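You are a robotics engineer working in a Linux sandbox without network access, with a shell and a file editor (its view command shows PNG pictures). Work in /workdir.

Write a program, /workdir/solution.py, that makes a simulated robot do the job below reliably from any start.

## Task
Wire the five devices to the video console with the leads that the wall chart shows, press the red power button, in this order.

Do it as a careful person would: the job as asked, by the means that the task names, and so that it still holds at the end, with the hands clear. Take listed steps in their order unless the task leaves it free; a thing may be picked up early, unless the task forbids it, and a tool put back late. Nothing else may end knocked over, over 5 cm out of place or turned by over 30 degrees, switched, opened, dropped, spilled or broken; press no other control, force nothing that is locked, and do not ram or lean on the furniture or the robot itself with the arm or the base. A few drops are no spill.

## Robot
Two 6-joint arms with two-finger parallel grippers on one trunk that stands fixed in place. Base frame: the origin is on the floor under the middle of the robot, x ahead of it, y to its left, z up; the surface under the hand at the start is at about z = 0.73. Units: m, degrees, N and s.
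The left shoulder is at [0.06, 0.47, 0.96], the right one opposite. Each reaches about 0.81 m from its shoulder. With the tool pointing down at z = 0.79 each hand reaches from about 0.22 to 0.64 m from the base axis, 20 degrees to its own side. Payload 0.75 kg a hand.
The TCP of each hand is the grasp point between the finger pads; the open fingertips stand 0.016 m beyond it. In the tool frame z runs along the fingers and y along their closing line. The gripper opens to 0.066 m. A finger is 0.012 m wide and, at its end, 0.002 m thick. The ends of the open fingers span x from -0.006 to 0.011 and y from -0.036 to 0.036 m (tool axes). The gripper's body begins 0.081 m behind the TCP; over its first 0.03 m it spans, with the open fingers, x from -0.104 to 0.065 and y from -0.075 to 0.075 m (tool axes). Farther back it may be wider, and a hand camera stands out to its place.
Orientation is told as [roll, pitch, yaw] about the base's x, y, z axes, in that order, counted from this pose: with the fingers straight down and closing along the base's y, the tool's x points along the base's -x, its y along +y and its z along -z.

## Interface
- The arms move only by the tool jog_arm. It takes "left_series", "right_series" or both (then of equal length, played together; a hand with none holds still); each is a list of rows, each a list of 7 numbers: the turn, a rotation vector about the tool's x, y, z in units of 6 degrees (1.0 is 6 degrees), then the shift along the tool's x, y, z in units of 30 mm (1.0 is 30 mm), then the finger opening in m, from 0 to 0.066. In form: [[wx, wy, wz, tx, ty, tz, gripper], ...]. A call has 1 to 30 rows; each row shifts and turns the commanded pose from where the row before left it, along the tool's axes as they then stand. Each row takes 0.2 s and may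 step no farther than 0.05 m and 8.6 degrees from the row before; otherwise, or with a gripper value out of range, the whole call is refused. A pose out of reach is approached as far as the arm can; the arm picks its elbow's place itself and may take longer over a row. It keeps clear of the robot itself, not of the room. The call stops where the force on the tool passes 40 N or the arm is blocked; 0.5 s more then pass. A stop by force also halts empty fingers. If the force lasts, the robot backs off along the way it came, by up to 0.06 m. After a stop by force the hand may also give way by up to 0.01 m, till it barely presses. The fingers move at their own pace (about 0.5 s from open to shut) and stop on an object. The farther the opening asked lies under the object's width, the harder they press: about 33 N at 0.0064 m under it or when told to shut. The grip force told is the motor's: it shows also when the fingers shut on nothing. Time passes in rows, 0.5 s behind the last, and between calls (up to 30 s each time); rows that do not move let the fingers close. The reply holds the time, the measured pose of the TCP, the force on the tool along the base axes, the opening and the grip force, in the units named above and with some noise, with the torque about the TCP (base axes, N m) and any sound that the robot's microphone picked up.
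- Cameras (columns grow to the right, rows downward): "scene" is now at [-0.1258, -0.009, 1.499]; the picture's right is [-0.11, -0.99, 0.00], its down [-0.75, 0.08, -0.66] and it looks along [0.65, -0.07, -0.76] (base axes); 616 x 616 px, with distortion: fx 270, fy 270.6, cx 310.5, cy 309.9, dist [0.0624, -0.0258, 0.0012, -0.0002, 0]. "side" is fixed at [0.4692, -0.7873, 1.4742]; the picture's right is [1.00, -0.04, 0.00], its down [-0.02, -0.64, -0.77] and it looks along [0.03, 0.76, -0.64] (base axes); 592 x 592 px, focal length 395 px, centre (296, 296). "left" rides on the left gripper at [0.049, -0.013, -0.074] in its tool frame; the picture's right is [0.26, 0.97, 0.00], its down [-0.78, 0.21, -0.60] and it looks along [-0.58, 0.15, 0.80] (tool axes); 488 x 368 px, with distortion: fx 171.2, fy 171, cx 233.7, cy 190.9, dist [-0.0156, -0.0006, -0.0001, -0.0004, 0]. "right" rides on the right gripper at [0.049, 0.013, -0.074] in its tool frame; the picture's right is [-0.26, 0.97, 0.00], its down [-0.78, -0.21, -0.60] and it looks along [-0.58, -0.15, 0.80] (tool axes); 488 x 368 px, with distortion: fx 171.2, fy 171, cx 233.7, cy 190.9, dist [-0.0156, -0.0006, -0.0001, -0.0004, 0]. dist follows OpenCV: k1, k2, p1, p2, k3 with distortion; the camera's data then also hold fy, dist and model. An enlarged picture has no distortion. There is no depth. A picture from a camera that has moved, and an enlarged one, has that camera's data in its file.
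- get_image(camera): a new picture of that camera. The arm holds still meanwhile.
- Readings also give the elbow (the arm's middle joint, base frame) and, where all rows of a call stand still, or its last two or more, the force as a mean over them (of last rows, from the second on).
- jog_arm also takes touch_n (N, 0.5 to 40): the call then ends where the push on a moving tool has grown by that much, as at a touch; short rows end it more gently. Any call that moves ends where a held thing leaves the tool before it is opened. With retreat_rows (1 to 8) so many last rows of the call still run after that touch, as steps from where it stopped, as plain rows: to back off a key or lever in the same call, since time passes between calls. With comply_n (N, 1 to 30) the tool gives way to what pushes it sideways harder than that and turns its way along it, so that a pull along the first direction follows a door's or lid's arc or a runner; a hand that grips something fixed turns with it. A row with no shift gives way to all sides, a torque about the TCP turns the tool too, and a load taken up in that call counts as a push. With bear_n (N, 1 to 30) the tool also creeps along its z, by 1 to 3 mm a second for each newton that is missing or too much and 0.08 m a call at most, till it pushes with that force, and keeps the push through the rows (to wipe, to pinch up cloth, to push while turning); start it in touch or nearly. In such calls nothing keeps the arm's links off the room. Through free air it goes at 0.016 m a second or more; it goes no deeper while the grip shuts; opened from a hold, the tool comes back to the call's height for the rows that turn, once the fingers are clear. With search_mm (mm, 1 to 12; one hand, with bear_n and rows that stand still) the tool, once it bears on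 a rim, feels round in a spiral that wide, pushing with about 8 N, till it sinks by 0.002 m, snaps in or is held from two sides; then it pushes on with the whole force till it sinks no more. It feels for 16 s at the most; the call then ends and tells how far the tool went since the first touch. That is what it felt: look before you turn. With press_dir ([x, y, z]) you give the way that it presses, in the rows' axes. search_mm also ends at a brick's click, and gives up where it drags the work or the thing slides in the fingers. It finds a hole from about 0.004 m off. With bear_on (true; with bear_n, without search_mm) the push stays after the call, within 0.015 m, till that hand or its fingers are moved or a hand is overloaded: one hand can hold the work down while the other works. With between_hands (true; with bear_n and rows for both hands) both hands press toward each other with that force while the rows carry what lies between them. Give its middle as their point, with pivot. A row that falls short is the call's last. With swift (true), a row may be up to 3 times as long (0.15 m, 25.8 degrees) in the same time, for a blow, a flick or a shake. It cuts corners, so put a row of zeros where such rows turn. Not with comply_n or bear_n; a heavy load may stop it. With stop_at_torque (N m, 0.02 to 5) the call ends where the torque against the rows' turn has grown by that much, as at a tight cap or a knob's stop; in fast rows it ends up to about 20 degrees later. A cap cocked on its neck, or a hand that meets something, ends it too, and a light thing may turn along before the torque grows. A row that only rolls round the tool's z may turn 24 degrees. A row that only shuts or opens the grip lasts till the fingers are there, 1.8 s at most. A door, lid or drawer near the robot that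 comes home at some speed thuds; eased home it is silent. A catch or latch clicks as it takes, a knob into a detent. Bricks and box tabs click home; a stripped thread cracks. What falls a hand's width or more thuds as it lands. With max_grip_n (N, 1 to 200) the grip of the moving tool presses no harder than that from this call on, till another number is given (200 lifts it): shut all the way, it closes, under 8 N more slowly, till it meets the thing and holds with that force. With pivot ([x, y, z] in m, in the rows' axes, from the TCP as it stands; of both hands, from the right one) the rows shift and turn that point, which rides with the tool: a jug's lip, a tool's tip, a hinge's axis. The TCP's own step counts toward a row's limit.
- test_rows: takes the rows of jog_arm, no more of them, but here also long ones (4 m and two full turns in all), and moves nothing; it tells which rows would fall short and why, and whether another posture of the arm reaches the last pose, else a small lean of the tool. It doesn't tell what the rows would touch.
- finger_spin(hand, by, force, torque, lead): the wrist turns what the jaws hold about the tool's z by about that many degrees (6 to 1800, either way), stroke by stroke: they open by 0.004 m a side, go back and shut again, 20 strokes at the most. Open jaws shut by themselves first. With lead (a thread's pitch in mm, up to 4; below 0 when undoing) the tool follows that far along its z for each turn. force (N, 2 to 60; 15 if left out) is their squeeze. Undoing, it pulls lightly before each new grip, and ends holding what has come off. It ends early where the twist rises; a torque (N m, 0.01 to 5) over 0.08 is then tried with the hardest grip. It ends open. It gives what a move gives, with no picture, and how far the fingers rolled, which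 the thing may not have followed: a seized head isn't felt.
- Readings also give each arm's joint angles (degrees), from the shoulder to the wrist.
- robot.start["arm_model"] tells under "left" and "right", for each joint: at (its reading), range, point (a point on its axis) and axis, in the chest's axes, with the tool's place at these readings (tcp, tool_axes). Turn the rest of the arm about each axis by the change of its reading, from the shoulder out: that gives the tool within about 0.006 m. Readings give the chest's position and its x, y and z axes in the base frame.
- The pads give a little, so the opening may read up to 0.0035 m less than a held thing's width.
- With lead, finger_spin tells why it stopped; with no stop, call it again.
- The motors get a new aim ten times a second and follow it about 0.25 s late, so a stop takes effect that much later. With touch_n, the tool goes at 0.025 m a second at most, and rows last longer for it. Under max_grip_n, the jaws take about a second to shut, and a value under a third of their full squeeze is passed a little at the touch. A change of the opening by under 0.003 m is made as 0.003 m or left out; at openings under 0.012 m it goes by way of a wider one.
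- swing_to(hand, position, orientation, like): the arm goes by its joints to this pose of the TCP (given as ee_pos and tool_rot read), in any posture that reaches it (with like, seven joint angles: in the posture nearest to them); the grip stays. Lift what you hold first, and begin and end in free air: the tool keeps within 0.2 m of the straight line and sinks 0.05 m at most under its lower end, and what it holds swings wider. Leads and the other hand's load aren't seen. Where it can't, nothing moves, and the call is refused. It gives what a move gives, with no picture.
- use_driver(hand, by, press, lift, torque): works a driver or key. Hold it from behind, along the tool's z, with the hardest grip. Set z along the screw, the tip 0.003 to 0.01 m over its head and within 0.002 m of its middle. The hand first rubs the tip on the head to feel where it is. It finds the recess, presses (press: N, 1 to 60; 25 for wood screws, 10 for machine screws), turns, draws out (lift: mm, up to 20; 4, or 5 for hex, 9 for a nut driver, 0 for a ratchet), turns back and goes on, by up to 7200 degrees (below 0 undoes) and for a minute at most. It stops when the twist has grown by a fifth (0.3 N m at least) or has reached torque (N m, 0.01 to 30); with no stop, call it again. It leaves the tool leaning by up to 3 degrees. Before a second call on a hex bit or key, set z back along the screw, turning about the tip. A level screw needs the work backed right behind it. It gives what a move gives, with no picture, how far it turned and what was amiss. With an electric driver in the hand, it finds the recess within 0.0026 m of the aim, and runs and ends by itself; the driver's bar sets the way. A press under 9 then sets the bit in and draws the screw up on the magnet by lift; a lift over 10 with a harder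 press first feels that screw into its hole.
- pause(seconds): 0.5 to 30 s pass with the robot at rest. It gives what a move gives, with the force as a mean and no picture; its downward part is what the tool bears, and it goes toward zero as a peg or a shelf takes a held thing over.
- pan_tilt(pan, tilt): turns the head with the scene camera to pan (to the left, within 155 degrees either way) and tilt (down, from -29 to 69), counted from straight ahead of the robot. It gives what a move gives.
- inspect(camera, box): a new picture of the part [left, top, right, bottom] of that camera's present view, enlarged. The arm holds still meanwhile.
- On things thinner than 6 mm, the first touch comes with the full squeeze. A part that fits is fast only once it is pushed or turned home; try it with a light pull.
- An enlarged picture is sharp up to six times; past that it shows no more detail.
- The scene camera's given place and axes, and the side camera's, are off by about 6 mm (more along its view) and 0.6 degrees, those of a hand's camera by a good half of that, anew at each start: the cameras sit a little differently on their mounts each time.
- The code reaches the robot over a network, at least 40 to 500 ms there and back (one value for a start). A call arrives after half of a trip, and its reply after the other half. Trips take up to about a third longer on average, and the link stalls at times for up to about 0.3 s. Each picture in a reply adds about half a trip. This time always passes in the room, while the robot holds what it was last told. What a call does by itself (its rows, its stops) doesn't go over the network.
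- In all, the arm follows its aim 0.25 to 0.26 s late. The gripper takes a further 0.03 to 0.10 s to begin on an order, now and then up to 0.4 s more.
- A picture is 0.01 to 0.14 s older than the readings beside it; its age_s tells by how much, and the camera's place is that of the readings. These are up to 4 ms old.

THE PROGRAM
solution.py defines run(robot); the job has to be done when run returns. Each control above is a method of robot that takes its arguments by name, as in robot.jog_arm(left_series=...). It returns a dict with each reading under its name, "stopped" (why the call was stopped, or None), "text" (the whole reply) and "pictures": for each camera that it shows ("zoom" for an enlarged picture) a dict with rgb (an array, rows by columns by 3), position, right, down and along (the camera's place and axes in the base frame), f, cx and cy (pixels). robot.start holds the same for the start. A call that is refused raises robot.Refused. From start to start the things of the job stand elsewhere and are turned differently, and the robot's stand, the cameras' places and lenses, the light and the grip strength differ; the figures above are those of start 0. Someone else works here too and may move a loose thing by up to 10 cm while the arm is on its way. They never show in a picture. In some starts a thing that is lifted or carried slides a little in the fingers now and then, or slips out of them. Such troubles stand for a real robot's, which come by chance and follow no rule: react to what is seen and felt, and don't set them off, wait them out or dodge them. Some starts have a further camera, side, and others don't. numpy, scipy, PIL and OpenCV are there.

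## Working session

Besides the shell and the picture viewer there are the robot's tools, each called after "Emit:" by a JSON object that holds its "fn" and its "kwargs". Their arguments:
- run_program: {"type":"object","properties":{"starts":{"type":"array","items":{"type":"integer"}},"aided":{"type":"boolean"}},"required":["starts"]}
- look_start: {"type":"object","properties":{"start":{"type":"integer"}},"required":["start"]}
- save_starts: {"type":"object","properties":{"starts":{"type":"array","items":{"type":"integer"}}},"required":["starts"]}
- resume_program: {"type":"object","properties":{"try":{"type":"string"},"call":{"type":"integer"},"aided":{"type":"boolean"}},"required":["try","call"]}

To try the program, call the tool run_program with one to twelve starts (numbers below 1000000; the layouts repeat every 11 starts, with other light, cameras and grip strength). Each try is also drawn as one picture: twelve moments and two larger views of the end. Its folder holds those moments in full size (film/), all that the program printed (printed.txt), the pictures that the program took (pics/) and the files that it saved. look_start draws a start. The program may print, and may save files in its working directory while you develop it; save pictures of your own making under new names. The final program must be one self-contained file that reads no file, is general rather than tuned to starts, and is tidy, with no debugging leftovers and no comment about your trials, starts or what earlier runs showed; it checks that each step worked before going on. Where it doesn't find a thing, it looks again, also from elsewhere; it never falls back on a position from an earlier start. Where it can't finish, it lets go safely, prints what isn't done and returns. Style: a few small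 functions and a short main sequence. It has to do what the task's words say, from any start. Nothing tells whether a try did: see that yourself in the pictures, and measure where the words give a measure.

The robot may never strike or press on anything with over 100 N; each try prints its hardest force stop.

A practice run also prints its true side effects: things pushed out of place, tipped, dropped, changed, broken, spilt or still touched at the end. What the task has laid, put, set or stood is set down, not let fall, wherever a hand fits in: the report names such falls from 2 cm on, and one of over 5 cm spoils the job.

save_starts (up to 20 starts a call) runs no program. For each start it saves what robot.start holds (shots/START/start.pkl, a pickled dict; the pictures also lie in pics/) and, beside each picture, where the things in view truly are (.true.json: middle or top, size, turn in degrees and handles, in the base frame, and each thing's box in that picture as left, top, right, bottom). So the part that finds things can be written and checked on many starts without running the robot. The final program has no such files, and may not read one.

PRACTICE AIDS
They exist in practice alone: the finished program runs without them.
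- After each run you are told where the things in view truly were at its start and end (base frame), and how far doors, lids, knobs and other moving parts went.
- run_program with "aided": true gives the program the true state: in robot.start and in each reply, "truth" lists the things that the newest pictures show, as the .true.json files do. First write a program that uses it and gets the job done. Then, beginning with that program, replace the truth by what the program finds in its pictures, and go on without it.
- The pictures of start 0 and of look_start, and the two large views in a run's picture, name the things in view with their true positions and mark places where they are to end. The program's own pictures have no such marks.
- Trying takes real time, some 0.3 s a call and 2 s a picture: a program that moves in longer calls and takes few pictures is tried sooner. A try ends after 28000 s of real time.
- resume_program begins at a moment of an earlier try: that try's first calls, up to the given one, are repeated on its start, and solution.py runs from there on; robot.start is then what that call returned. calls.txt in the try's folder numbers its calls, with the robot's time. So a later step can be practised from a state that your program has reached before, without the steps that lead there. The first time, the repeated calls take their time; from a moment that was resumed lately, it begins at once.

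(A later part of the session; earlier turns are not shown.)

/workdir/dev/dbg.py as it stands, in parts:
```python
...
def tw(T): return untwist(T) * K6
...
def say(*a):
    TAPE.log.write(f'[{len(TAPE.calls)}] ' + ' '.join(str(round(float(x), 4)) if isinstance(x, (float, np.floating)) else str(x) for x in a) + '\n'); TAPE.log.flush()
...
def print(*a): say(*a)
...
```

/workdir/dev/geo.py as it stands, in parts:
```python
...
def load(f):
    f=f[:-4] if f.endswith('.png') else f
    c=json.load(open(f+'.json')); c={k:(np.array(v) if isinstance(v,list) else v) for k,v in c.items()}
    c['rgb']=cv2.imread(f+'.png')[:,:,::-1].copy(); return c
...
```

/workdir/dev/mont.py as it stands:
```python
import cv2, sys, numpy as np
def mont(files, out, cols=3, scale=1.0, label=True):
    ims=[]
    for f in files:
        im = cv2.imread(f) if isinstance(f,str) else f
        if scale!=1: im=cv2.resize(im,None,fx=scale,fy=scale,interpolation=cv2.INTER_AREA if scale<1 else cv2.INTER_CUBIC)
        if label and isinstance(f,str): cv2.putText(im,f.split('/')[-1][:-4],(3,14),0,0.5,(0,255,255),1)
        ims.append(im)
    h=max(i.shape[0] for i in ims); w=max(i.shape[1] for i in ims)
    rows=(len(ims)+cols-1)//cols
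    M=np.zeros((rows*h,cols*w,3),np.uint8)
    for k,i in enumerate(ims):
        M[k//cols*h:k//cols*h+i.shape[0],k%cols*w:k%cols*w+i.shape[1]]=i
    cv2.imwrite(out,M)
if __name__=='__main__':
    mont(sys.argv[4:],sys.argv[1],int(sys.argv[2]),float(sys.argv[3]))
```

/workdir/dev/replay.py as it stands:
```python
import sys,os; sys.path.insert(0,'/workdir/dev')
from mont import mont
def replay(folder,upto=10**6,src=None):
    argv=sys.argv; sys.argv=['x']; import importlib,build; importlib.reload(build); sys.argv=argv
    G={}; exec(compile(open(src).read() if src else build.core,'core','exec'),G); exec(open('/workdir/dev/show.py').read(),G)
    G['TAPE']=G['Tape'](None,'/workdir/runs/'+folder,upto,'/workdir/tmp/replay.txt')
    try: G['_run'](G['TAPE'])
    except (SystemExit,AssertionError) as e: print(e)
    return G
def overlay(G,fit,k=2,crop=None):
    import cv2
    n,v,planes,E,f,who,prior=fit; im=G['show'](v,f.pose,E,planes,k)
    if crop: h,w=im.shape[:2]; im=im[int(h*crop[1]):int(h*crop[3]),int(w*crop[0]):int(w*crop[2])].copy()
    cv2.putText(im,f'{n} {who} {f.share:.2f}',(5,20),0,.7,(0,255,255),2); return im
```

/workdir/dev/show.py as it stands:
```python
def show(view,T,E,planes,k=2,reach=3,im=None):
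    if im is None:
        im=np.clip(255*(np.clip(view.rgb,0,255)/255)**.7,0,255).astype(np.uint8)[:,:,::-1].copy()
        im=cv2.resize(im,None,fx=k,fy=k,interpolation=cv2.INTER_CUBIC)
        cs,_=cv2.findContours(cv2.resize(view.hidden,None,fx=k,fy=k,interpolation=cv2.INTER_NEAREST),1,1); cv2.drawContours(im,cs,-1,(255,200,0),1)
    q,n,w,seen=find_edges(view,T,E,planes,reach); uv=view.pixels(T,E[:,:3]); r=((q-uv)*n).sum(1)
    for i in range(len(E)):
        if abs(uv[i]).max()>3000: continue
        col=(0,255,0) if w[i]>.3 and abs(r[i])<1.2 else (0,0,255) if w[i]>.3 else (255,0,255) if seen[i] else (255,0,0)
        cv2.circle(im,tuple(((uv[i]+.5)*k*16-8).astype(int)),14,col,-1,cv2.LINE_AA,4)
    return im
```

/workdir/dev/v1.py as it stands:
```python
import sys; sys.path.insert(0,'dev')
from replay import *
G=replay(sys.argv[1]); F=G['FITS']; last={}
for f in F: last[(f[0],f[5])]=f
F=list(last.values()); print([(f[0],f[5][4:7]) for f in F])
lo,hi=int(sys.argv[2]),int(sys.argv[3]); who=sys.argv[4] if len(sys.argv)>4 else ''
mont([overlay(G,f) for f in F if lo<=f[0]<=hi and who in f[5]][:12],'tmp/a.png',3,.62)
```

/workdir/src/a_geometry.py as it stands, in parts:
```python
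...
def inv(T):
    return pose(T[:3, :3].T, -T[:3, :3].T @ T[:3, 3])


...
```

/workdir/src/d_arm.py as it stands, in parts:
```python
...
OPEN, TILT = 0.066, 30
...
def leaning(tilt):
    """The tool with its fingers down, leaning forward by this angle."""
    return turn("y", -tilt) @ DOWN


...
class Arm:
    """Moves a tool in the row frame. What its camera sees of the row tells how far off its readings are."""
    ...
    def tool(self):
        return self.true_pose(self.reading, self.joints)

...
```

Emit:
{"fn": "run_program", "kwargs": {"starts": [0], "aided": true}}

```text
start 0: the program ran to its end; ended at 74 s after 54 calls; force stops 1, the hardest at 42 N; side effects: none; picture: runs/009_start0/film.png
truly, at the start (base frame, m): yellow lead middle [0.317, -0.094, 0.732]; yellow plug middle [0.415, -0.008, 0.736], turned -64.0 degrees; yellow plug middle [0.446, -0.073, 0.736], turned -64.0 degrees; red lead middle [0.35, 0.24, 0.732]; red plug middle [0.462, 0.307, 0.735], turned -75.0 degrees; red plug middle [0.48, 0.237, 0.735], turned -75.0 degrees; green lead middle [0.345, 0.039, 0.732]; green plug middle [0.437, 0.134, 0.736], turned -59.0 degrees; green plug middle [0.473, 0.072, 0.736], turned -59.0 degrees; blue lead middle [0.295, -0.353, 0.732]; blue plug middle [0.398, -0.274, 0.735], turned -68.0 degrees; blue plug middle [0.424, -0.34, 0.735], turned -68.0 degrees; white lead middle [0.289, -0.223, 0.732]; white plug middle [0.382, -0.133, 0.735], turned -62.0 degrees; white plug middle [0.416, -0.196, 0.735], turned -62.0 degrees; red power button middle [0.591, -0.063, 0.789], slid to -0.0 (shut 0.0, open 0.003)
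truly, at the end (base frame, m): yellow lead middle [0.317, -0.094, 0.732]; yellow plug middle [0.415, -0.008, 0.736], turned -64.0 degrees; yellow plug middle [0.446, -0.073, 0.736], turned -64.0 degrees; red lead middle [0.364, 0.217, 0.736]; red plug middle [0.462, 0.307, 0.735], turned -75.0 degrees; red plug middle [0.506, 0.175, 0.756], turned -90.0 degrees; green lead middle [0.345, 0.039, 0.732]; green plug middle [0.437, 0.134, 0.736], turned -59.0 degrees; green plug middle [0.473, 0.072, 0.736], turned -59.0 degrees; blue lead middle [0.295, -0.353, 0.732]; blue plug middle [0.398, -0.274, 0.735], turned -68.0 degrees; blue plug middle [0.424, -0.34, 0.735], turned -68.0 degrees; white lead middle [0.289, -0.223, 0.732]; white plug middle [0.382, -0.133, 0.735], turned -62.0 degrees; white plug middle [0.416, -0.196, 0.735], turned -62.0 degrees; red power button middle [0.591, -0.063, 0.789], slid to -0.0 (shut 0.0, open 0.003)
truly, parts that move: red power button slides from 0 (shut) to 3 (open) mm: -0 at the start, -0 to -0 on the way, -0 at the end
```

```bash
cd /workdir; cut -c1-260 runs/009_start0/log.txt; python3 dev/v1.py 009_start0 17 60 plug; python3 - <<'E'
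import sys,glob; sys.path.insert(0,'dev')
from mont import mont
import cv2,numpy as np
a=cv2.imread('tmp/a.png'); f=sorted(glob.glob('runs/009_start0/pics/*.png'))[-3]; b=cv2.resize(cv2.imread(f),(456,456))
cv2.imwrite('tmp/a.png',np.hstack([a[:912],np.vstack([b,b*0])]))
E
```

```text
[14]   locate l True [-203  161  254] moved [-11.68  -3.82  14.77] [-0.27 -0.55 -2.41] share 0.93
[14]   locate l True [-157   96  175] moved [-3.95 -0.05 -3.13] [ 0.50 -0.27 -0.49] share 0.94
[14]   locate l True [-128  189  128] moved [-2.53  0.03 -0.38] [ 0.08  0.41 -0.43] share 0.97
[16]   locate l True [-48 232  59] moved [ 0.64  3.06 -2.03] [-0.07 -0.11  0.01] share 0.97
[16] near [(array([ 0.00,  0.00]), 0)]
[17] plug [-30.46 233.26   6.37   0.02  -0.01  14.95]
[25]    STOP stopped in row 3 (left hand): the force on the tool passed its limit at 42 N (the readings are from after the stop); the commanded pose is now the mea
[26] held [ 3.04  0.30 -4.89 -0.29  0.17  0.20] 0.0189
[27] fit [ 0.28 -0.03  1.61  0.02  0.68 -0.02] 0.7752
[29]   locate l True [-44 168  45] moved [ 0.51  0.01 -0.10] [-0.07 -0.11 -0.25] share 0.94
[30] fit [-0.46 -0.01  0.32 -0.12 -0.29  0.20] 0.8828
[30]   locate l True [-44 169  45] moved [ 0.02  0.15  0.01] [-0.01 -0.05 -0.05] share 0.83
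[33]   locate l True [-38 168  43] moved [-0.22 -0.02 -0.17] [ 0.02 -0.06  0.03] share 0.92
[34] fit [ 0.17  0.04 -0.05  0.10 -0.17  0.00] 0.876
[34]   locate l True [-38 168  43] moved [ 0.01  0.03 -0.09] [-0.00 -0.08 -0.02] share 0.85
[39] tip [-3.38  0.15 -0.29  0.17 -0.03  0.00] F [-1.70  1.50  0.70] lead [ 0.06  0.18 -0.26 -0.11  0.27  0.31]
[40] step [-3.09 -0.21 -0.08  0.17 -0.03 -0.09] F [-1.30  2.00  0.70] lead [-0.07  0.30 -0.47 -0.00  0.32  0.17]
[41] step [-2.08 -1.60  1.22  0.09 -0.04 -0.24] F [-1.10  1.00 -0.10] lead [-0.20  0.46 -0.44 -0.26  0.27  0.44]
[42] step [-1.39 -2.14  1.32  0.09 -0.05 -0.34] F [-1.70  1.90  0.20] lead [-0.31  0.51 -0.53 -0.22  0.29  0.38]
[43] step [-0.06 -2.03  1.23  0.10 -0.05 -0.34] F [-2.70  1.00  1.00] lead [-0.32  0.52 -0.58 -0.18  0.31  0.32]
[44] step [ 0.96 -2.48  1.34  0.10 -0.06 -0.43] F [-2.30  1.30  1.30] lead [-0.39  0.56 -0.63 -0.17  0.33  0.33]
[45] step [ 0.99 -2.82  0.23  0.09  0.14 -0.53] F [-4.50  1.00  1.70] lead [-0.48  0.54 -0.76 -0.39  0.41  0.48]
[46]    STOP stopped in row 5 (left hand): it sank and bears again, or is held from two sides; the commanded pose is now the measured one
[46] -30.2, -0.4]
right_force: [0.0, 0.0, -0.2]
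right_mean force: [0.16, -0.01, -0.03]
right_ft_torque: [0.01, 0.01, 0.03]
right_grip_width: 0.0659
right_grip_force: 0.2
right_joint angles: [19.4, -34.5, 0.0, 132.5, -11.3, 53.6, 23.9]
right_elbow: [-0.0539, -0.5101, 1.2409]
left joints allow a turn about the tool's z of: [230.0, -110.0]
the left tool went since the first touch: [0.0065, 0.0024, 0.0042]
chest position: [0.0, -0.0001, 0.9598]
chest axes: [[1.0, 0.0, 0.0001], [0.0, 1.0, 0.0], [-0.0001, 0.0, 1.0]]
head pan, tilt: [0.0, 45.0]
stops so far: 1, the hardest at 42 N
stopped in row 5 (left hand): it sank and bears again, or is held from two sides; the commanded pose is now the measured one
[46] bear [ 5.43 -0.62 -0.42  0.60  6.79  0.26] F [-3.20  2.90  4.00] lead [ 0.00  0.00  0.00  0.00  0.00  0.00]
[47]   locate l True [-24 167  47] moved [ 0.56  0.19  0.01] [ 0.03 -0.17  0.02] share 1.0
[48] fit [-0.37 -0.01  0.22 -0.13 -0.05  0.15] 0.8692
[48] look [ 5.41 -0.30 -0.47  0.51  6.60  0.46] F [-3.20  2.90  4.00] lead [-0.01 -0.03 -0.03 -0.01  0.01 -0.03]
[53]   locate l True [-55 165  71] moved [-0.30  0.12 -0.35] [ 0.00 -0.06 -0.01] share 0.94
[54] inserted [-3.46  0.17 -2.39  0.30 -1.87  0.99] 0.9167
[(5, 'row'), (10, 'fin'), (12, 'fin'), (14, 'fin'), (14, 'row'), (16, 'row'), (17, 'plu'), (27, 'plu'), (29, 'row'), (30, 'plu'), (30, 'row'), (33, 'row'), (34, 'plu'), (34, 'row'), (47, 'row'), (48, 'plu'), (53, 'row'), (54, 'plu')]
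```

View /workdir/tmp/a.png

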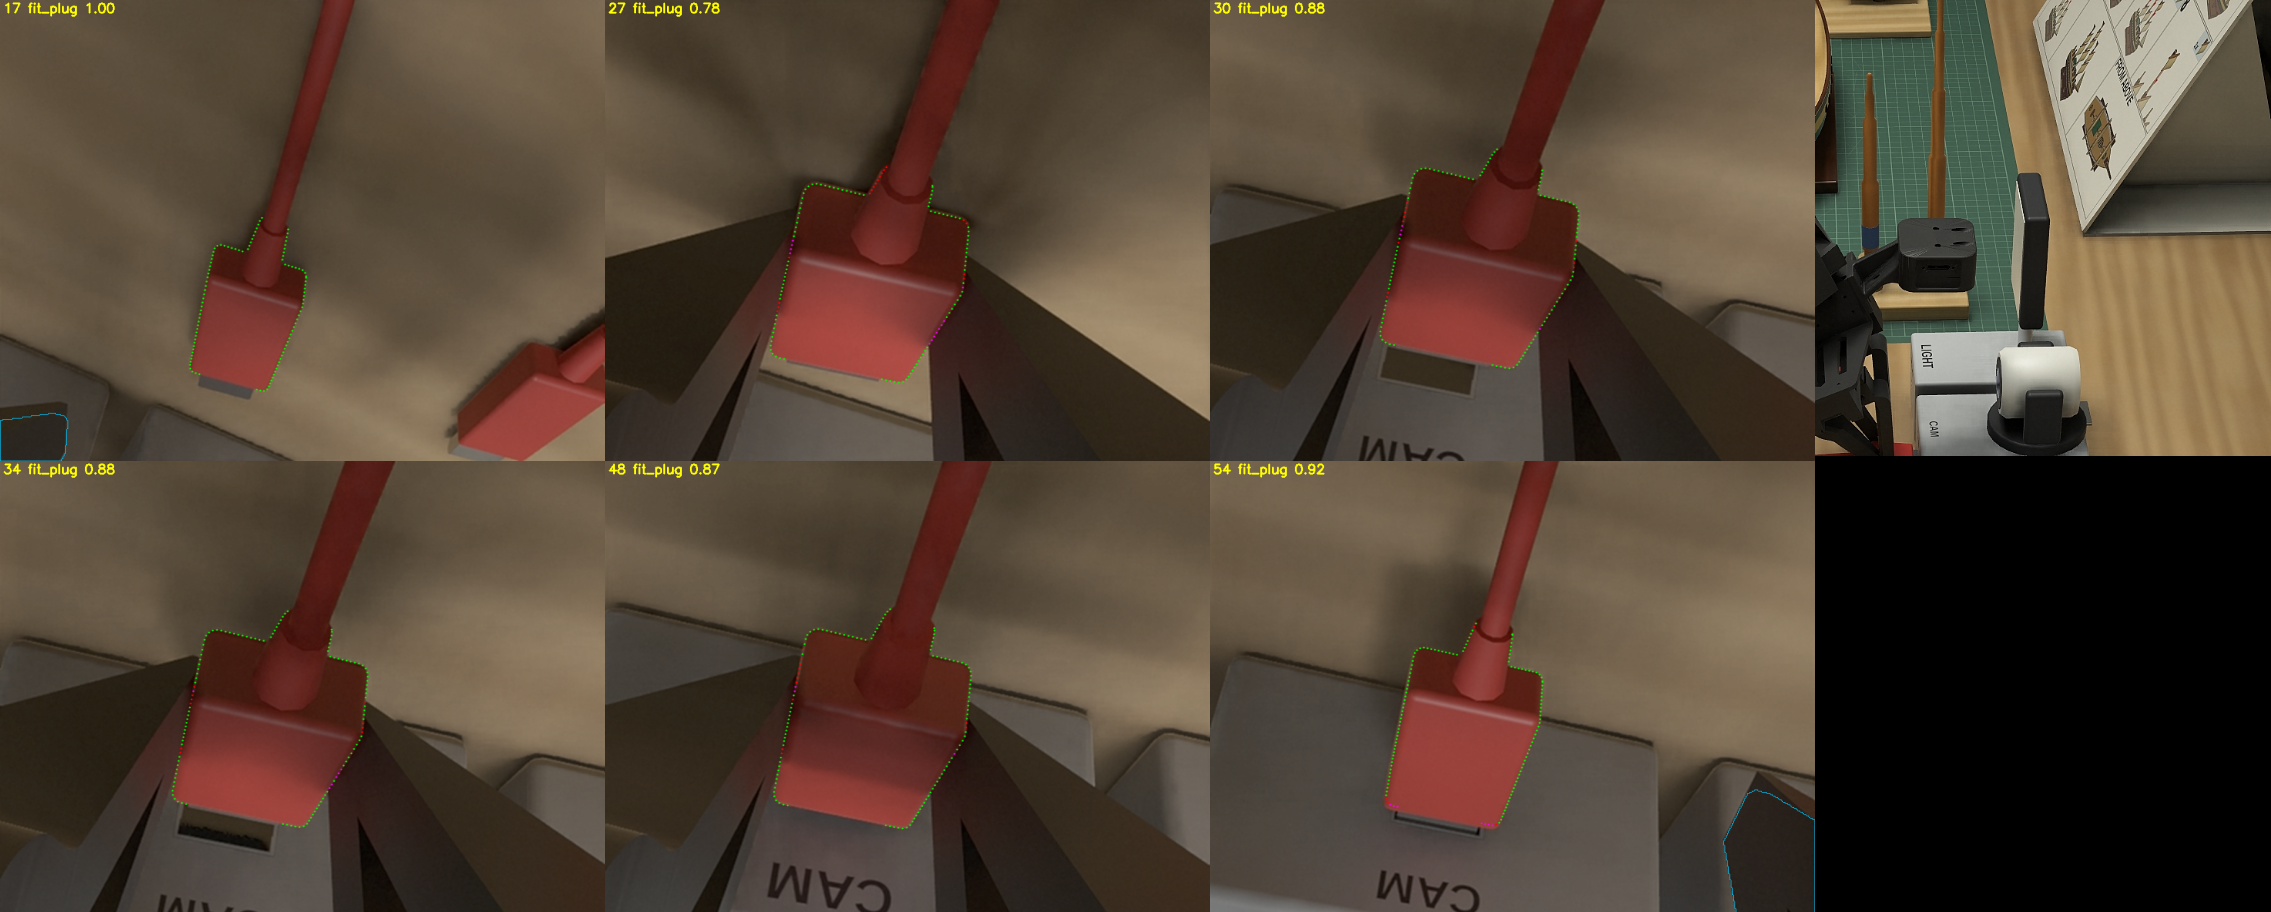

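```bash
cd /workdir; cat >> dev/dbg.py <<'E'
_jog = Arm.jog
def jog(self, aims, *a, **k):
    r = _jog(self, aims, *a, **k)
    if VERBOSE: say('    jog', self.side[0], self.tool[:3, 3] * 1e3, tw(self.tool @ inv(leaning(TILT)))[3:], 'F', self.force, 'lead', (self.aim[:3, 3] - self.reading[:3, 3]) * 1e3, 'w', round(float(self.width) * 1e3, 1))
    return r
Arm.jog = jog
VERBOSE = True
E
python3 - <<'E'
import sys; sys.path.insert(0,'dev')
from replay import *
G=replay('009_start0')
E
grep jog tmp/replay.txt | sed -n '6,16p;28,40p'; python3 - <<'E'
import pickle
t=pickle.load(open('/workdir/runs/009_start0/tape.pkl','rb'))
for i in (38,44,45,49): r=t['calls'][i][2]; print(i+1,r['time'],r['left_joint angles'],r['left_force'],r['left_ft_torque'],r['left_ee_pos'])
E
```

```text
[15]     jog l [-48.62 228.37  61.84] [-0.44  0.23 15.02] F [-0.20  0.90  0.60] lead [-0.10  0.62 -4.43] w 65.9
[18]     jog l [-48.32 228.71  34.08] [-0.30  0.29 15.36] F [-1.40  1.40  1.50] lead [-1.37 -0.60 -1.67] w 33.9
[19]     jog l [-49.09 228.93  30.53] [-0.02  0.25 15.11] F [-0.80  1.20  1.40] lead [-2.07 -1.49 -1.90] w 33.9
[20]     jog l [-47.63 226.27  30.58] [-0.53 -0.32 15.05] F [-1.20  0.70  1.00] lead [-4.33  0.25 -2.18] w 33.9
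[21]     jog l [-48.60 226.98  30.39] [-0.21 -0.17 15.05] F [ 0.60  0.90  0.30] lead [-5.57  1.29 -2.20] w 33.9
[22]     jog l [-51.30 228.53  28.38] [  0.35   0.14  14.60] F [ 1.30 -0.50 -0.70] lead [-4.12  0.86 -0.23] w 33.9
[23]     jog l [-52.59 228.43  22.27] [ 0.48 -0.10 14.85] F [-6.60  3.90  8.70] lead [-1.42  0.65 -5.25] w 33.3
[24]     jog l [-52.30 227.92  21.97] [ 0.29 -0.03 14.75] F [-15.60   8.90  22.20] lead [ 1.12  0.95 -9.84] w 32.3
[25]     jog l [-52.66 228.41  22.26] [ 0.58 -0.18 15.00] F [-4.60  1.90  7.00] lead [ 0.00  0.00  0.00] w 33.6
[26]     jog l [-52.70 227.01  22.18] [ 0.31 -0.13 14.75] F [ 0.30  0.30  2.50] lead [ 0.00  1.40  0.10] w 18.9
[28]     jog l [-44.68 168.73  45.32] [ 0.10 -0.66 -0.26] F [-1.20  1.30  0.40] lead [ 0.19 -0.98 -1.48] w 18.9
[44]     jog l [-31.20 165.51  45.01] [ 0.39 -0.45 -0.82] F [-2.30  1.30  1.30] lead [ 3.77  2.68 -1.94] w 18.9
[45]     jog l [-31.12 165.23  44.01] [ 0.38 -0.25 -0.91] F [-4.50  1.00  1.70] lead [ 5.17  3.09 -0.95] w 18.9
[50]     jog l [-23.42 166.80  47.39] [ 0.80  6.03 -0.07] F [-0.30  0.20  0.50] lead [-0.80  0.20 -0.40] w 31.7
[51]     jog l [-53.73 163.87  71.56] [ 1.22  6.46 -0.15] F [ 2.00 -1.10 -0.70] lead [-1.68  0.83  5.99] w 31.7
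[52]     jog l [-54.73 164.48  71.57] [ 1.22  6.46 -0.15] F [ 2.70 -1.80 -1.30] lead [-0.68  0.23  5.99] w 65.9
39 44.0 [41.1, 38.6, 0.0, 96.9, -44.4, 29.6, 80.6] [-1.7, 1.5, 0.7] [0.0, -0.04, 0.0] [0.4942, 0.1834, 0.7701]
45 51.6 [40.8, 39.1, 0.0, 95.5, -43.0, 29.8, 78.6] [-4.5, 1.0, 1.7] [-0.01, -0.01, -0.02] [0.4986, 0.1807, 0.7707]
46 68.4 [38.7, 40.4, 0.0, 89.4, -26.6, 36.1, 61.7] [-3.2, 2.9, 4.0] [-0.12, -0.19, 0.07] [0.5039, 0.1814, 0.7734]
50 70.8 [38.7, 40.4, 0.0, 89.4, -26.9, 35.9, 62.0] [-0.3, 0.2, 0.5] [0.01, 0.02, 0.0] [0.5047, 0.1812, 0.7738]
```

```bash
cd /workdir && ls -la . src dev runs | head -100 && wc -l src/*.py dev/*.py
```

```text
.:
total 76
drwxr-xr-x  9 agent agent  4096 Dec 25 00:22 .
drwxr-xr-x 22 root  root   4096 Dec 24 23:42 ..
drwxr-xr-x  2 agent agent  4096 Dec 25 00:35 dev
drwxr-xr-x  2 agent agent  4096 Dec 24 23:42 pics
drwxr-xr-x 22 agent agent  4096 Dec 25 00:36 runs
drwxr-xr-x 13 agent agent  4096 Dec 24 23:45 shots
-rw-r--r--  1 agent agent 39279 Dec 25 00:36 solution.py
drwxr-xr-x  2 agent agent  4096 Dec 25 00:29 src
drwxr-xr-x  3 agent agent  4096 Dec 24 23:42 start0
drwxr-xr-x  2 agent agent  4096 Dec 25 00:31 tmp

dev:
total 144
drwxr-xr-x 2 agent agent 4096 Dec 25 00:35 .
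drwxr-xr-x 9 agent agent 4096 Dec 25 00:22 ..
-rw-r--r-- 1 agent agent 1560 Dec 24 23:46 base0.py
-rw-r--r-- 1 agent agent 4033 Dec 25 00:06 base1.py
-rw-r--r-- 1 agent agent  489 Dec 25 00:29 build.py
-rw-r--r-- 1 agent agent 4131 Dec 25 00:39 dbg.py
-rw-r--r-- 1 agent agent 1495 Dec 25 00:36 exp.py
-rw-r--r-- 1 agent agent  889 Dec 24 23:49 geo.py
-rw-r--r-- 1 agent agent 1088 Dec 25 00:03 kin.py
-rw-r--r-- 1 agent agent 2419 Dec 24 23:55 m1.py
-rw-r--r-- 1 agent agent 1080 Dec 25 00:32 m10.py
-rw-r--r-- 1 agent agent  926 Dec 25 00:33 m11.py
-rw-r--r-- 1 agent agent 1941 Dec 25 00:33 m12.py
-rw-r--r-- 1 agent agent 1896 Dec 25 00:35 m13.py
-rw-r--r-- 1 agent agent 2100 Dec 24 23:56 m2.py
-rw-r--r-- 1 agent agent 1438 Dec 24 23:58 m3.py
-rw-r--r-- 1 agent agent 2862 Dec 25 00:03 m4.py
-rw-r--r-- 1 agent agent 1308 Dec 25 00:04 m5.py
-rw-r--r-- 1 agent agent 1490 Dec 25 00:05 m6.py
-rw-r--r-- 1 agent agent  951 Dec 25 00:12 m7.py
-rw-r--r-- 1 agent agent 2890 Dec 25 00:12 m8.py
-rw-r--r-- 1 agent agent 3093 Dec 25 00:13 m9.py
-rw-r--r-- 1 agent agent  785 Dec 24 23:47 mont.py
-rw-r--r-- 1 agent agent  907 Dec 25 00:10 plot.py
-rw-r--r-- 1 agent agent  823 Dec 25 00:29 replay.py
-rw-r--r-- 1 agent agent  771 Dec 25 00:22 show.py
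-rw-r--r-- 1 agent agent  901 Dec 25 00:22 t1.py
-rw-r--r-- 1 agent agent 1604 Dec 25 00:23 t2.py
-rw-r--r-- 1 agent agent 2229 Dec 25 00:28 t3.py
-rw-r--r-- 1 agent agent  972 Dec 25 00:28 t4.py
-rw-r--r-- 1 agent agent  365 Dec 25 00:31 v1.py
-rw-r--r-- 1 agent agent 1404 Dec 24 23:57 vis1.py
-rw-r--r-- 1 agent agent 5547 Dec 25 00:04 vis2.py
-rw-r--r-- 1 agent agent 3024 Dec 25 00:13 vis3.py

runs:
total 88
drwxr-xr-x 22 agent agent 4096 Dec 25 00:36 .
drwxr-xr-x  9 agent agent 4096 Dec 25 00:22 ..
drwxr-xr-x  4 agent agent 4096 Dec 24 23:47 002_start0
drwxr-xr-x  4 agent agent 4096 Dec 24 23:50 003_start0
drwxr-xr-x  4 agent agent 4096 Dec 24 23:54 004_start0
drwxr-xr-x  4 agent agent 4096 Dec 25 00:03 005_start0
drwxr-xr-x  4 agent agent 4096 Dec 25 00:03 005_start3
drwxr-xr-x  4 agent agent 4096 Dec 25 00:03 005_start6
drwxr-xr-x  4 agent agent 4096 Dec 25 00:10 006_start0
drwxr-xr-x  4 agent agent 4096 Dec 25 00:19 007_start0
drwxr-xr-x  4 agent agent 4096 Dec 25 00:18 007_start1
drwxr-xr-x  4 agent agent 4096 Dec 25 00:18 007_start10
drwxr-xr-x  4 agent agent 4096 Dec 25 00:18 007_start2
drwxr-xr-x  4 agent agent 4096 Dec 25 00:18 007_start3
drwxr-xr-x  4 agent agent 4096 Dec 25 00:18 007_start4
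drwxr-xr-x  4 agent agent 4096 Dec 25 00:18 007_start5
drwxr-xr-x  4 agent agent 4096 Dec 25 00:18 007_start6
drwxr-xr-x  4 agent agent 4096 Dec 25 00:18 007_start7
drwxr-xr-x  4 agent agent 4096 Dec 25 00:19 007_start8
drwxr-xr-x  4 agent agent 4096 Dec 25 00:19 007_start9
drwxr-xr-x  4 agent agent 4096 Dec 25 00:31 008_start0
drwxr-xr-x  4 agent agent 4096 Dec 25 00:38 009_start0

src:
total 52
drwxr-xr-x 2 agent agent 4096 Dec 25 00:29 .
drwxr-xr-x 9 agent agent 4096 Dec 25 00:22 ..
-rw-r--r-- 1 agent agent 2983 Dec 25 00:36 a_geometry.py
-rw-r--r-- 1 agent agent 8800 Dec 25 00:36 b_fit.py
-rw-r--r-- 1 agent agent 8662 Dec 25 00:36 c_things.py
-rw-r--r-- 1 agent agent 8089 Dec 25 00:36 d_arm.py
-rw-r--r-- 1 agent agent 5448 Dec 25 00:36 e_job.py
   93 src/a_geometry.py
  174 src/b_fit.py
  157 src/c_things.py
  170 src/d_arm.py
  120 src/e_job.py
   28 dev/base0.py
   75 dev/base1.py
    8 dev/build.py
   73 dev/dbg.py
   21 dev/exp.py
   17 dev/geo.py
   23 dev/kin.py
   48 dev/m1.py
   19 dev/m10.py
    9 dev/m11.py
   26 dev/m12.py
   30 dev/m13.py
   35 dev/m2.py
   25 dev/m3.py
   44 dev/m4.py
   21 dev/m5.py
   22 dev/m6.py
   17 dev/m7.py
   42 dev/m8.py
   42 dev/m9.py
   16 dev/mont.py
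   13 dev/plot.py
   14 dev/replay.py
   11 dev/show.py
   16 dev/t1.py
   26 dev/t2.py
   27 dev/t3.py
   16 dev/t4.py
    7 dev/v1.py
   25 dev/vis1.py
  100 dev/vis2.py
   52 dev/vis3.py
 1662 total
```

```bash
cd /workdir && cat src/a_geometry.py src/b_fit.py
```

```text
"""Wire five devices to the video console as the wall chart shows, then press the power button.

Places are given in the row frame. Its origin is on the desk under the middle of the console's
front, x runs into the sockets, y to the left and z up. A plug's frame sits on the front of its
body, with x along its nose.
"""
from collections import namedtuple

import cv2
import numpy as np
from scipy.linalg import block_diag
from scipy.spatial.transform import Rotation

Kind = namedtuple("Kind", "flat width height rounding nose hole")
BARREL = Kind(False, 0.012, 0.012, 0.0010, 0.010, (0.0065, 0.0065))
JACK = Kind(False, 0.012, 0.012, 0.0006, 0.014, (0.0045, 0.0045))
HDMI = Kind(True, 0.020, 0.011, 0.0015, 0.009, (0.01525, 0.0057))
USB = Kind(True, 0.016, 0.010, 0.0017, 0.009, (0.0133, 0.0057))
BODY, SLEEVE = 0.028, 0.010

Socket = namedtuple("Socket", "name y kind")
DEVICES = [Socket("key light", 0.255, BARREL), Socket("studio camera", 0.168, HDMI),
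           Socket("desk microphone", -0.1544, JACK), Socket("preview screen", -0.2434, HDMI),
           Socket("video drive", -0.3357, USB)]
PORTS = [Socket("console CAM", 0.088, HDMI), Socket("console LIGHT", 0.044, BARREL),
         Socket("console SCREEN", 0.0, HDMI), Socket("console MIC", -0.044, JACK),
         Socket("console DRIVE", -0.088, USB)]
CASES = [(0.2855, 0.2235), (0.209, 0.127), (0.1125, -0.1125), (-0.125, -0.185), (-0.1975, -0.2895),
         (-0.3055, -0.3675)]
SOCKET_Z, CASE_TOP, CASE_DEPTH = 0.029, 0.0532, 0.109
COLOURS = ("red", "yellow", "green", "blue", "white")


class Trouble(Exception):
    """A step did not work."""


# ---------------------------------------------------------------- geometry

def pose(rotation, position):
    T = np.eye(4)
    T[:3, :3], T[:3, 3] = rotation, position
    return T


def shift(x=0.0, y=0.0, z=0.0):
    return pose(np.eye(3), (x, y, z))


def turn(axes, degrees):
    return pose(Rotation.from_euler(axes, degrees, degrees=True).as_matrix(), 0)


def twist(six):
    """The pose of a shift and a rotation vector."""
    return pose(cv2.Rodrigues(np.array(six[3:], float))[0], six[:3])


def untwist(T):
    return np.r_[T[:3, 3], Rotation.from_matrix(T[:3, :3]).as_rotvec()]


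def inv(T):
    return pose(T[:3, :3].T, -T[:3, :3].T @ T[:3, 3])


def apply(T, points):
    return np.asarray(points) @ T[:3, :3].T + T[:3, 3]


def adjoint(T):
    """Turns a small twist in the frame T into the same motion in the frame that T is given in."""
    R = T[:3, :3]
    return np.block([[R, np.cross(T[:3, 3], R.T).T], [np.zeros((3, 3)), R]])


def spread(metres, degrees):
    """The covariance of a twist."""
    return np.diag(np.r_[np.ones(3) * metres, np.ones(3) * np.radians(degrees)] ** 2)


def unit(v):
    return v / np.maximum(np.linalg.norm(v, axis=-1, keepdims=True), 1e-12)


def heading(T):
    return np.degrees(np.arctan2(T[1, 0], T[0, 0]))


def grid(*axes):
    return np.stack(np.meshgrid(*axes, indexing="ij"), -1).reshape(-1, len(axes))


# ---------------------------------------------------------------- fitting models to pictures

def sample(image, uv):
    at = uv.reshape(-1, uv.shape[-2], 2).astype(np.float32)
    values = cv2.remap(image, at[..., 0], at[..., 1], cv2.INTER_LINEAR, borderMode=cv2.BORDER_REPLICATE)
    return values.reshape(uv.shape[:-1] + image.shape[2:])


class View:
    """A picture with its lens and the camera pose that came with it."""

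    def __init__(self, picture, gains=1.0):
        self.rgb = (picture["rgb"] * np.asarray(gains)).astype(np.float32)
        self.size = np.array(self.rgb.shape[1::-1])
        self.focal = np.array([picture["f"], picture.get("fy", picture["f"])])
        self.centre = np.array([picture["cx"], picture["cy"]]) - 0.5
        self.dist = picture.get("dist", np.zeros(5))
        axes = np.array([picture["right"], picture["down"], picture["along"]]).T
        self.pose = pose(Rotation.from_matrix(axes).as_matrix(), picture["position"])
        self.hidden = np.zeros(self.rgb.shape[:2], np.uint8)

    def pixels(self, T, points):
        """Where points of the frame T (given in the camera's frame) lie in the picture."""
        p = apply(T, points)
        x, y = np.moveaxis(p[..., :2] / np.maximum(p[..., 2:], 1e-3), -1, 0)
        k1, k2, p1, p2, k3 = self.dist
        r = np.minimum(x * x + y * y, 4)
        bent = [x * k + 2 * p1 * x * y + p2 * (r + 2 * x * x), y * k + p1 * (r + 2 * y * y) + 2 * p2 * x * y]
        return np.stack(bent, -1) * self.focal + self.centre

    def shows(self, uv):
        return (uv > 3).all(-1) & (uv < self.size - 4).all(-1) & (sample(self.hidden, uv) == 0)

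    def hide(self, T, points, margin=0.0004):
        """Marks what lies behind the hull of these points as not to be used."""
        points = (points[:, None] + margin * np.r_[np.eye(3), -np.eye(3)]).reshape(-1, 3)
        uv = np.clip(self.pixels(T, points), -8000, 8000)
        cv2.fillConvexPoly(self.hidden, cv2.convexHull(uv.round().astype(np.int32)), 1)

    def tones(self):
        """Two planes that rise by about 1 at a clear edge: lightness, and the brown of the desk."""
        light = self.rgb.mean(2) + 20
        return np.dstack([4 * np.log(light), 4.8 * (self.rgb[..., 0] - self.rgb[..., 2]) / light])


def edge_line(start, end, rising, plane, step):
    """Edge samples: point, tangent, the way in which the plane's value rises, the plane's number."""
    start, end = np.array(start, float), np.array(end, float)
    n = max(2, int(np.linalg.norm(end - start) / step))
    points = start + np.outer((np.arange(n) + 0.5) / n, end - start)
    return np.c_[points, np.tile(np.r_[unit(end - start), rising, plane], (n, 1))]


def project_edges(view, T, edges):
    uv = view.pixels(T, edges[:, :3])
    along, rising = (view.pixels(T, edges[:, :3] + 1e-4 * edges[:, k:k + 3]) - uv for k in (3, 6))
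    along = unit(along)
    across = np.c_[-along[:, 1], along[:, 0]]
    return uv, along, across * np.sign((across * rising).sum(1))[:, None]


def find_edges(view, T, edges, planes, reach):
    """Seeks each edge across its line. Gives its pixel, its normal, its weight and whether it is in view.

    A single plane only picks the edge; the picture's own colours then place it.
    """
    uv, along, across = project_edges(view, T, edges)
    rows, steps = np.arange(len(edges)), np.arange(-reach - 3, reach + 3.1, 0.5)
    path = uv[:, None] + steps[:, None] * across[:, None]
    band = [path + k * along[:, None] for k in (-1, 0, 1)]
    level = sum(sample(planes, b) for b in band) / 3
    if planes.ndim == 2:
        shade = sum(sample(view.rgb, b) for b in band)
    else:
        level = level[rows, :, edges[:, 9].astype(int)]
        shade = level[..., None]
    clear, steps = view.shows(path), steps[3:-3]
    rise = (level[:, 6:] - level[:, :-6]) * (clear[:, 6:] & clear[:, :-6])
    best = (rise * (1 - 0.4 * (steps / reach) ** 2)).argmax(1)
    change = shade[:, 5:-1] - shade[:, 1:-5]
    change = (change * unit(change[rows, best])[:, None]).sum(2) * (abs(steps - steps[best, None]) <= 3)
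    peak = np.clip(change - 0.5 * change.max(1, keepdims=True), 1e-9, None)
    seen = clear[:, len(steps) // 2] & clear[:, len(steps) // 2 + 6]
    weight = np.clip(3 * rise[rows, best] - 0.6, 0, 1) * seen * (abs(steps[best]) < reach)
    return uv + (peak @ steps / peak.sum(1))[:, None] * across, across, weight, seen


Fit = namedtuple("Fit", "pose covariance share")


def fit_edges(view, planes, edges_at, prior, covariance, reaches, start=None):
    """Moves a model onto its edges in the picture; share tells how many of them were met."""
    T, stiffness = prior if start is None else start, np.linalg.inv(covariance)
    for reach in reaches:
        edges = edges_at(T)
        target, across, weight, seen = find_edges(view, T, edges, planes, reach)
        points, scale = edges[:, :3], max(reach / 4, 0.6)
        for _ in range(3):
            uv = view.pixels(T, points)
            miss = ((target - uv) * across).sum(1)
            slope = np.array([((view.pixels(T @ twist(d), points) - uv) * across).sum(1)
                              for d in np.eye(6) * 1e-6]) * 1e6
            pull = slope * 0.25 * weight / (scale + miss ** 2 / scale) ** 2
            total = pull @ slope.T + stiffness
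            T = T @ twist(np.linalg.solve(total, pull @ miss - stiffness @ untwist(inv(prior) @ T)))
    return Fit(T, np.linalg.inv(total), ((weight > 0.3) & (abs(miss) < 1.2)).sum() / max(seen.sum(), 12))


# ---------------------------------------------------------------- the row of devices

def case_edges():
    edges = [edge_line((CASE_DEPTH, 0.108, CASE_TOP), (CASE_DEPTH, -0.108, CASE_TOP), (1, 0, 1), 1, 0.003)]
    for left, right in CASES:
        for z, rising, plane in ((SOCKET_Z - 0.0251, -1, 1), (SOCKET_Z + 0.0221, 1, 0)):
            edges.append(edge_line((0, left - 0.004, z), (0, right + 0.004, z), (0, 0, rising), plane, 0.003))
    return np.vstack(edges)


def hole_edges(socket):
    w, h = np.array(socket.kind.hole) / 2
    if socket.kind.flat:
        corners = np.array([(0, w, h), (0, -w, h), (0, -w, -h), (0, w, -h)])
    else:
        corners = np.array([(0, w * np.cos(a), h * np.sin(a)) for a in np.arange(12) * np.pi / 6]) * 1.02
    edges = np.vstack([edge_line(0.9 * a + 0.1 * b, 0.1 * a + 0.9 * b, unit(a + b), 0, 0.0014)
                       for a, b in zip(corners, np.roll(corners, 1, 0))])
    return edges + np.r_[0, socket.y, SOCKET_Z, np.zeros(7)]


def search_row(view, prior, covariance):
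    """Improves a rough guess at the row's pose: the cases are grey and the desk round them is brown."""
    brown = cv2.GaussianBlur(np.clip(view.tones()[..., 1] - 1.5, -0.7, 0.7), (0, 0), 2)
    y = np.linspace(-0.36, 0.28, 40)
    grey = np.r_[grid([0], y, [0.008, 0.03]), grid([0.02], y, [CASE_TOP]), grid([0.1], y[16:32], [CASE_TOP])]
    desk = np.r_[grid([-0.008, -0.025], y, [0]), grid([0.12], y[16:32], [CASE_TOP]),
                 grid(np.linspace(0, 0.06, 10), [-0.382, 0.3], [0.025])]
    points, sign = np.r_[grey, desk], np.r_[-np.ones(len(grey)), np.ones(len(desk))]

    def agreement(T):
        uv = view.pixels(T, points)
        return sample(brown, uv) @ (sign * view.shows(uv))

    T, rng = prior, np.random.default_rng(0)
    for scale in (1.2, 0.8, 0.5, 0.25, 0.1):
        guesses = rng.multivariate_normal(np.zeros(6), covariance * scale ** 2, 600)
        T = max([T] + [T @ twist(d) for d in guesses], key=agreement)
    return T


def fit_row(view, prior, covariance, sockets, start=None):
    """Fits the long edges of the cases, slides along them onto the open sockets, and fits both."""
    planes, cases, eye = view.tones(), case_edges(), inv(prior)[:3, 3]
    cases = cases[abs(cases[:, 1] - eye[1]) < max(0.25, 1.3 * np.hypot(eye[0], eye[2]))]
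    holes = np.vstack([hole_edges(s) for s in sockets] + [cases[:1]])
    T = fit_edges(view, planes, lambda _: cases, prior, covariance, (9, 6, 4), start).pose
    light = cv2.GaussianBlur(planes[..., 0], (0, 0), 0.7)

    def darkness(T):
        uv, _, across = project_edges(view, T, holes)
        return np.clip(sample(light, uv + 1.5 * across) - sample(light, uv - 1.5 * across), -1, 1) @ view.shows(uv)

    side = 3 * covariance[1, 1] ** 0.5
    slides = grid([0], sorted(np.arange(-side, side, 0.0007), key=abs), [0, -0.001, 0.001])
    T = max((T @ shift(*d) for d in slides), key=darkness)
    return fit_edges(view, planes, lambda _: np.r_[cases, holes], prior, covariance, (4, 3, 2.5, 2.5), T)


def white_balance(view, T):
    """Gains that make the top of the cases a light grey."""
    uv = view.pixels(T, grid([0.024, 0.032], np.linspace(-0.1, 0.1, 40), [CASE_TOP]))
    return 160 / np.median(sample(view.rgb, uv)[view.shows(uv)], 0)
```

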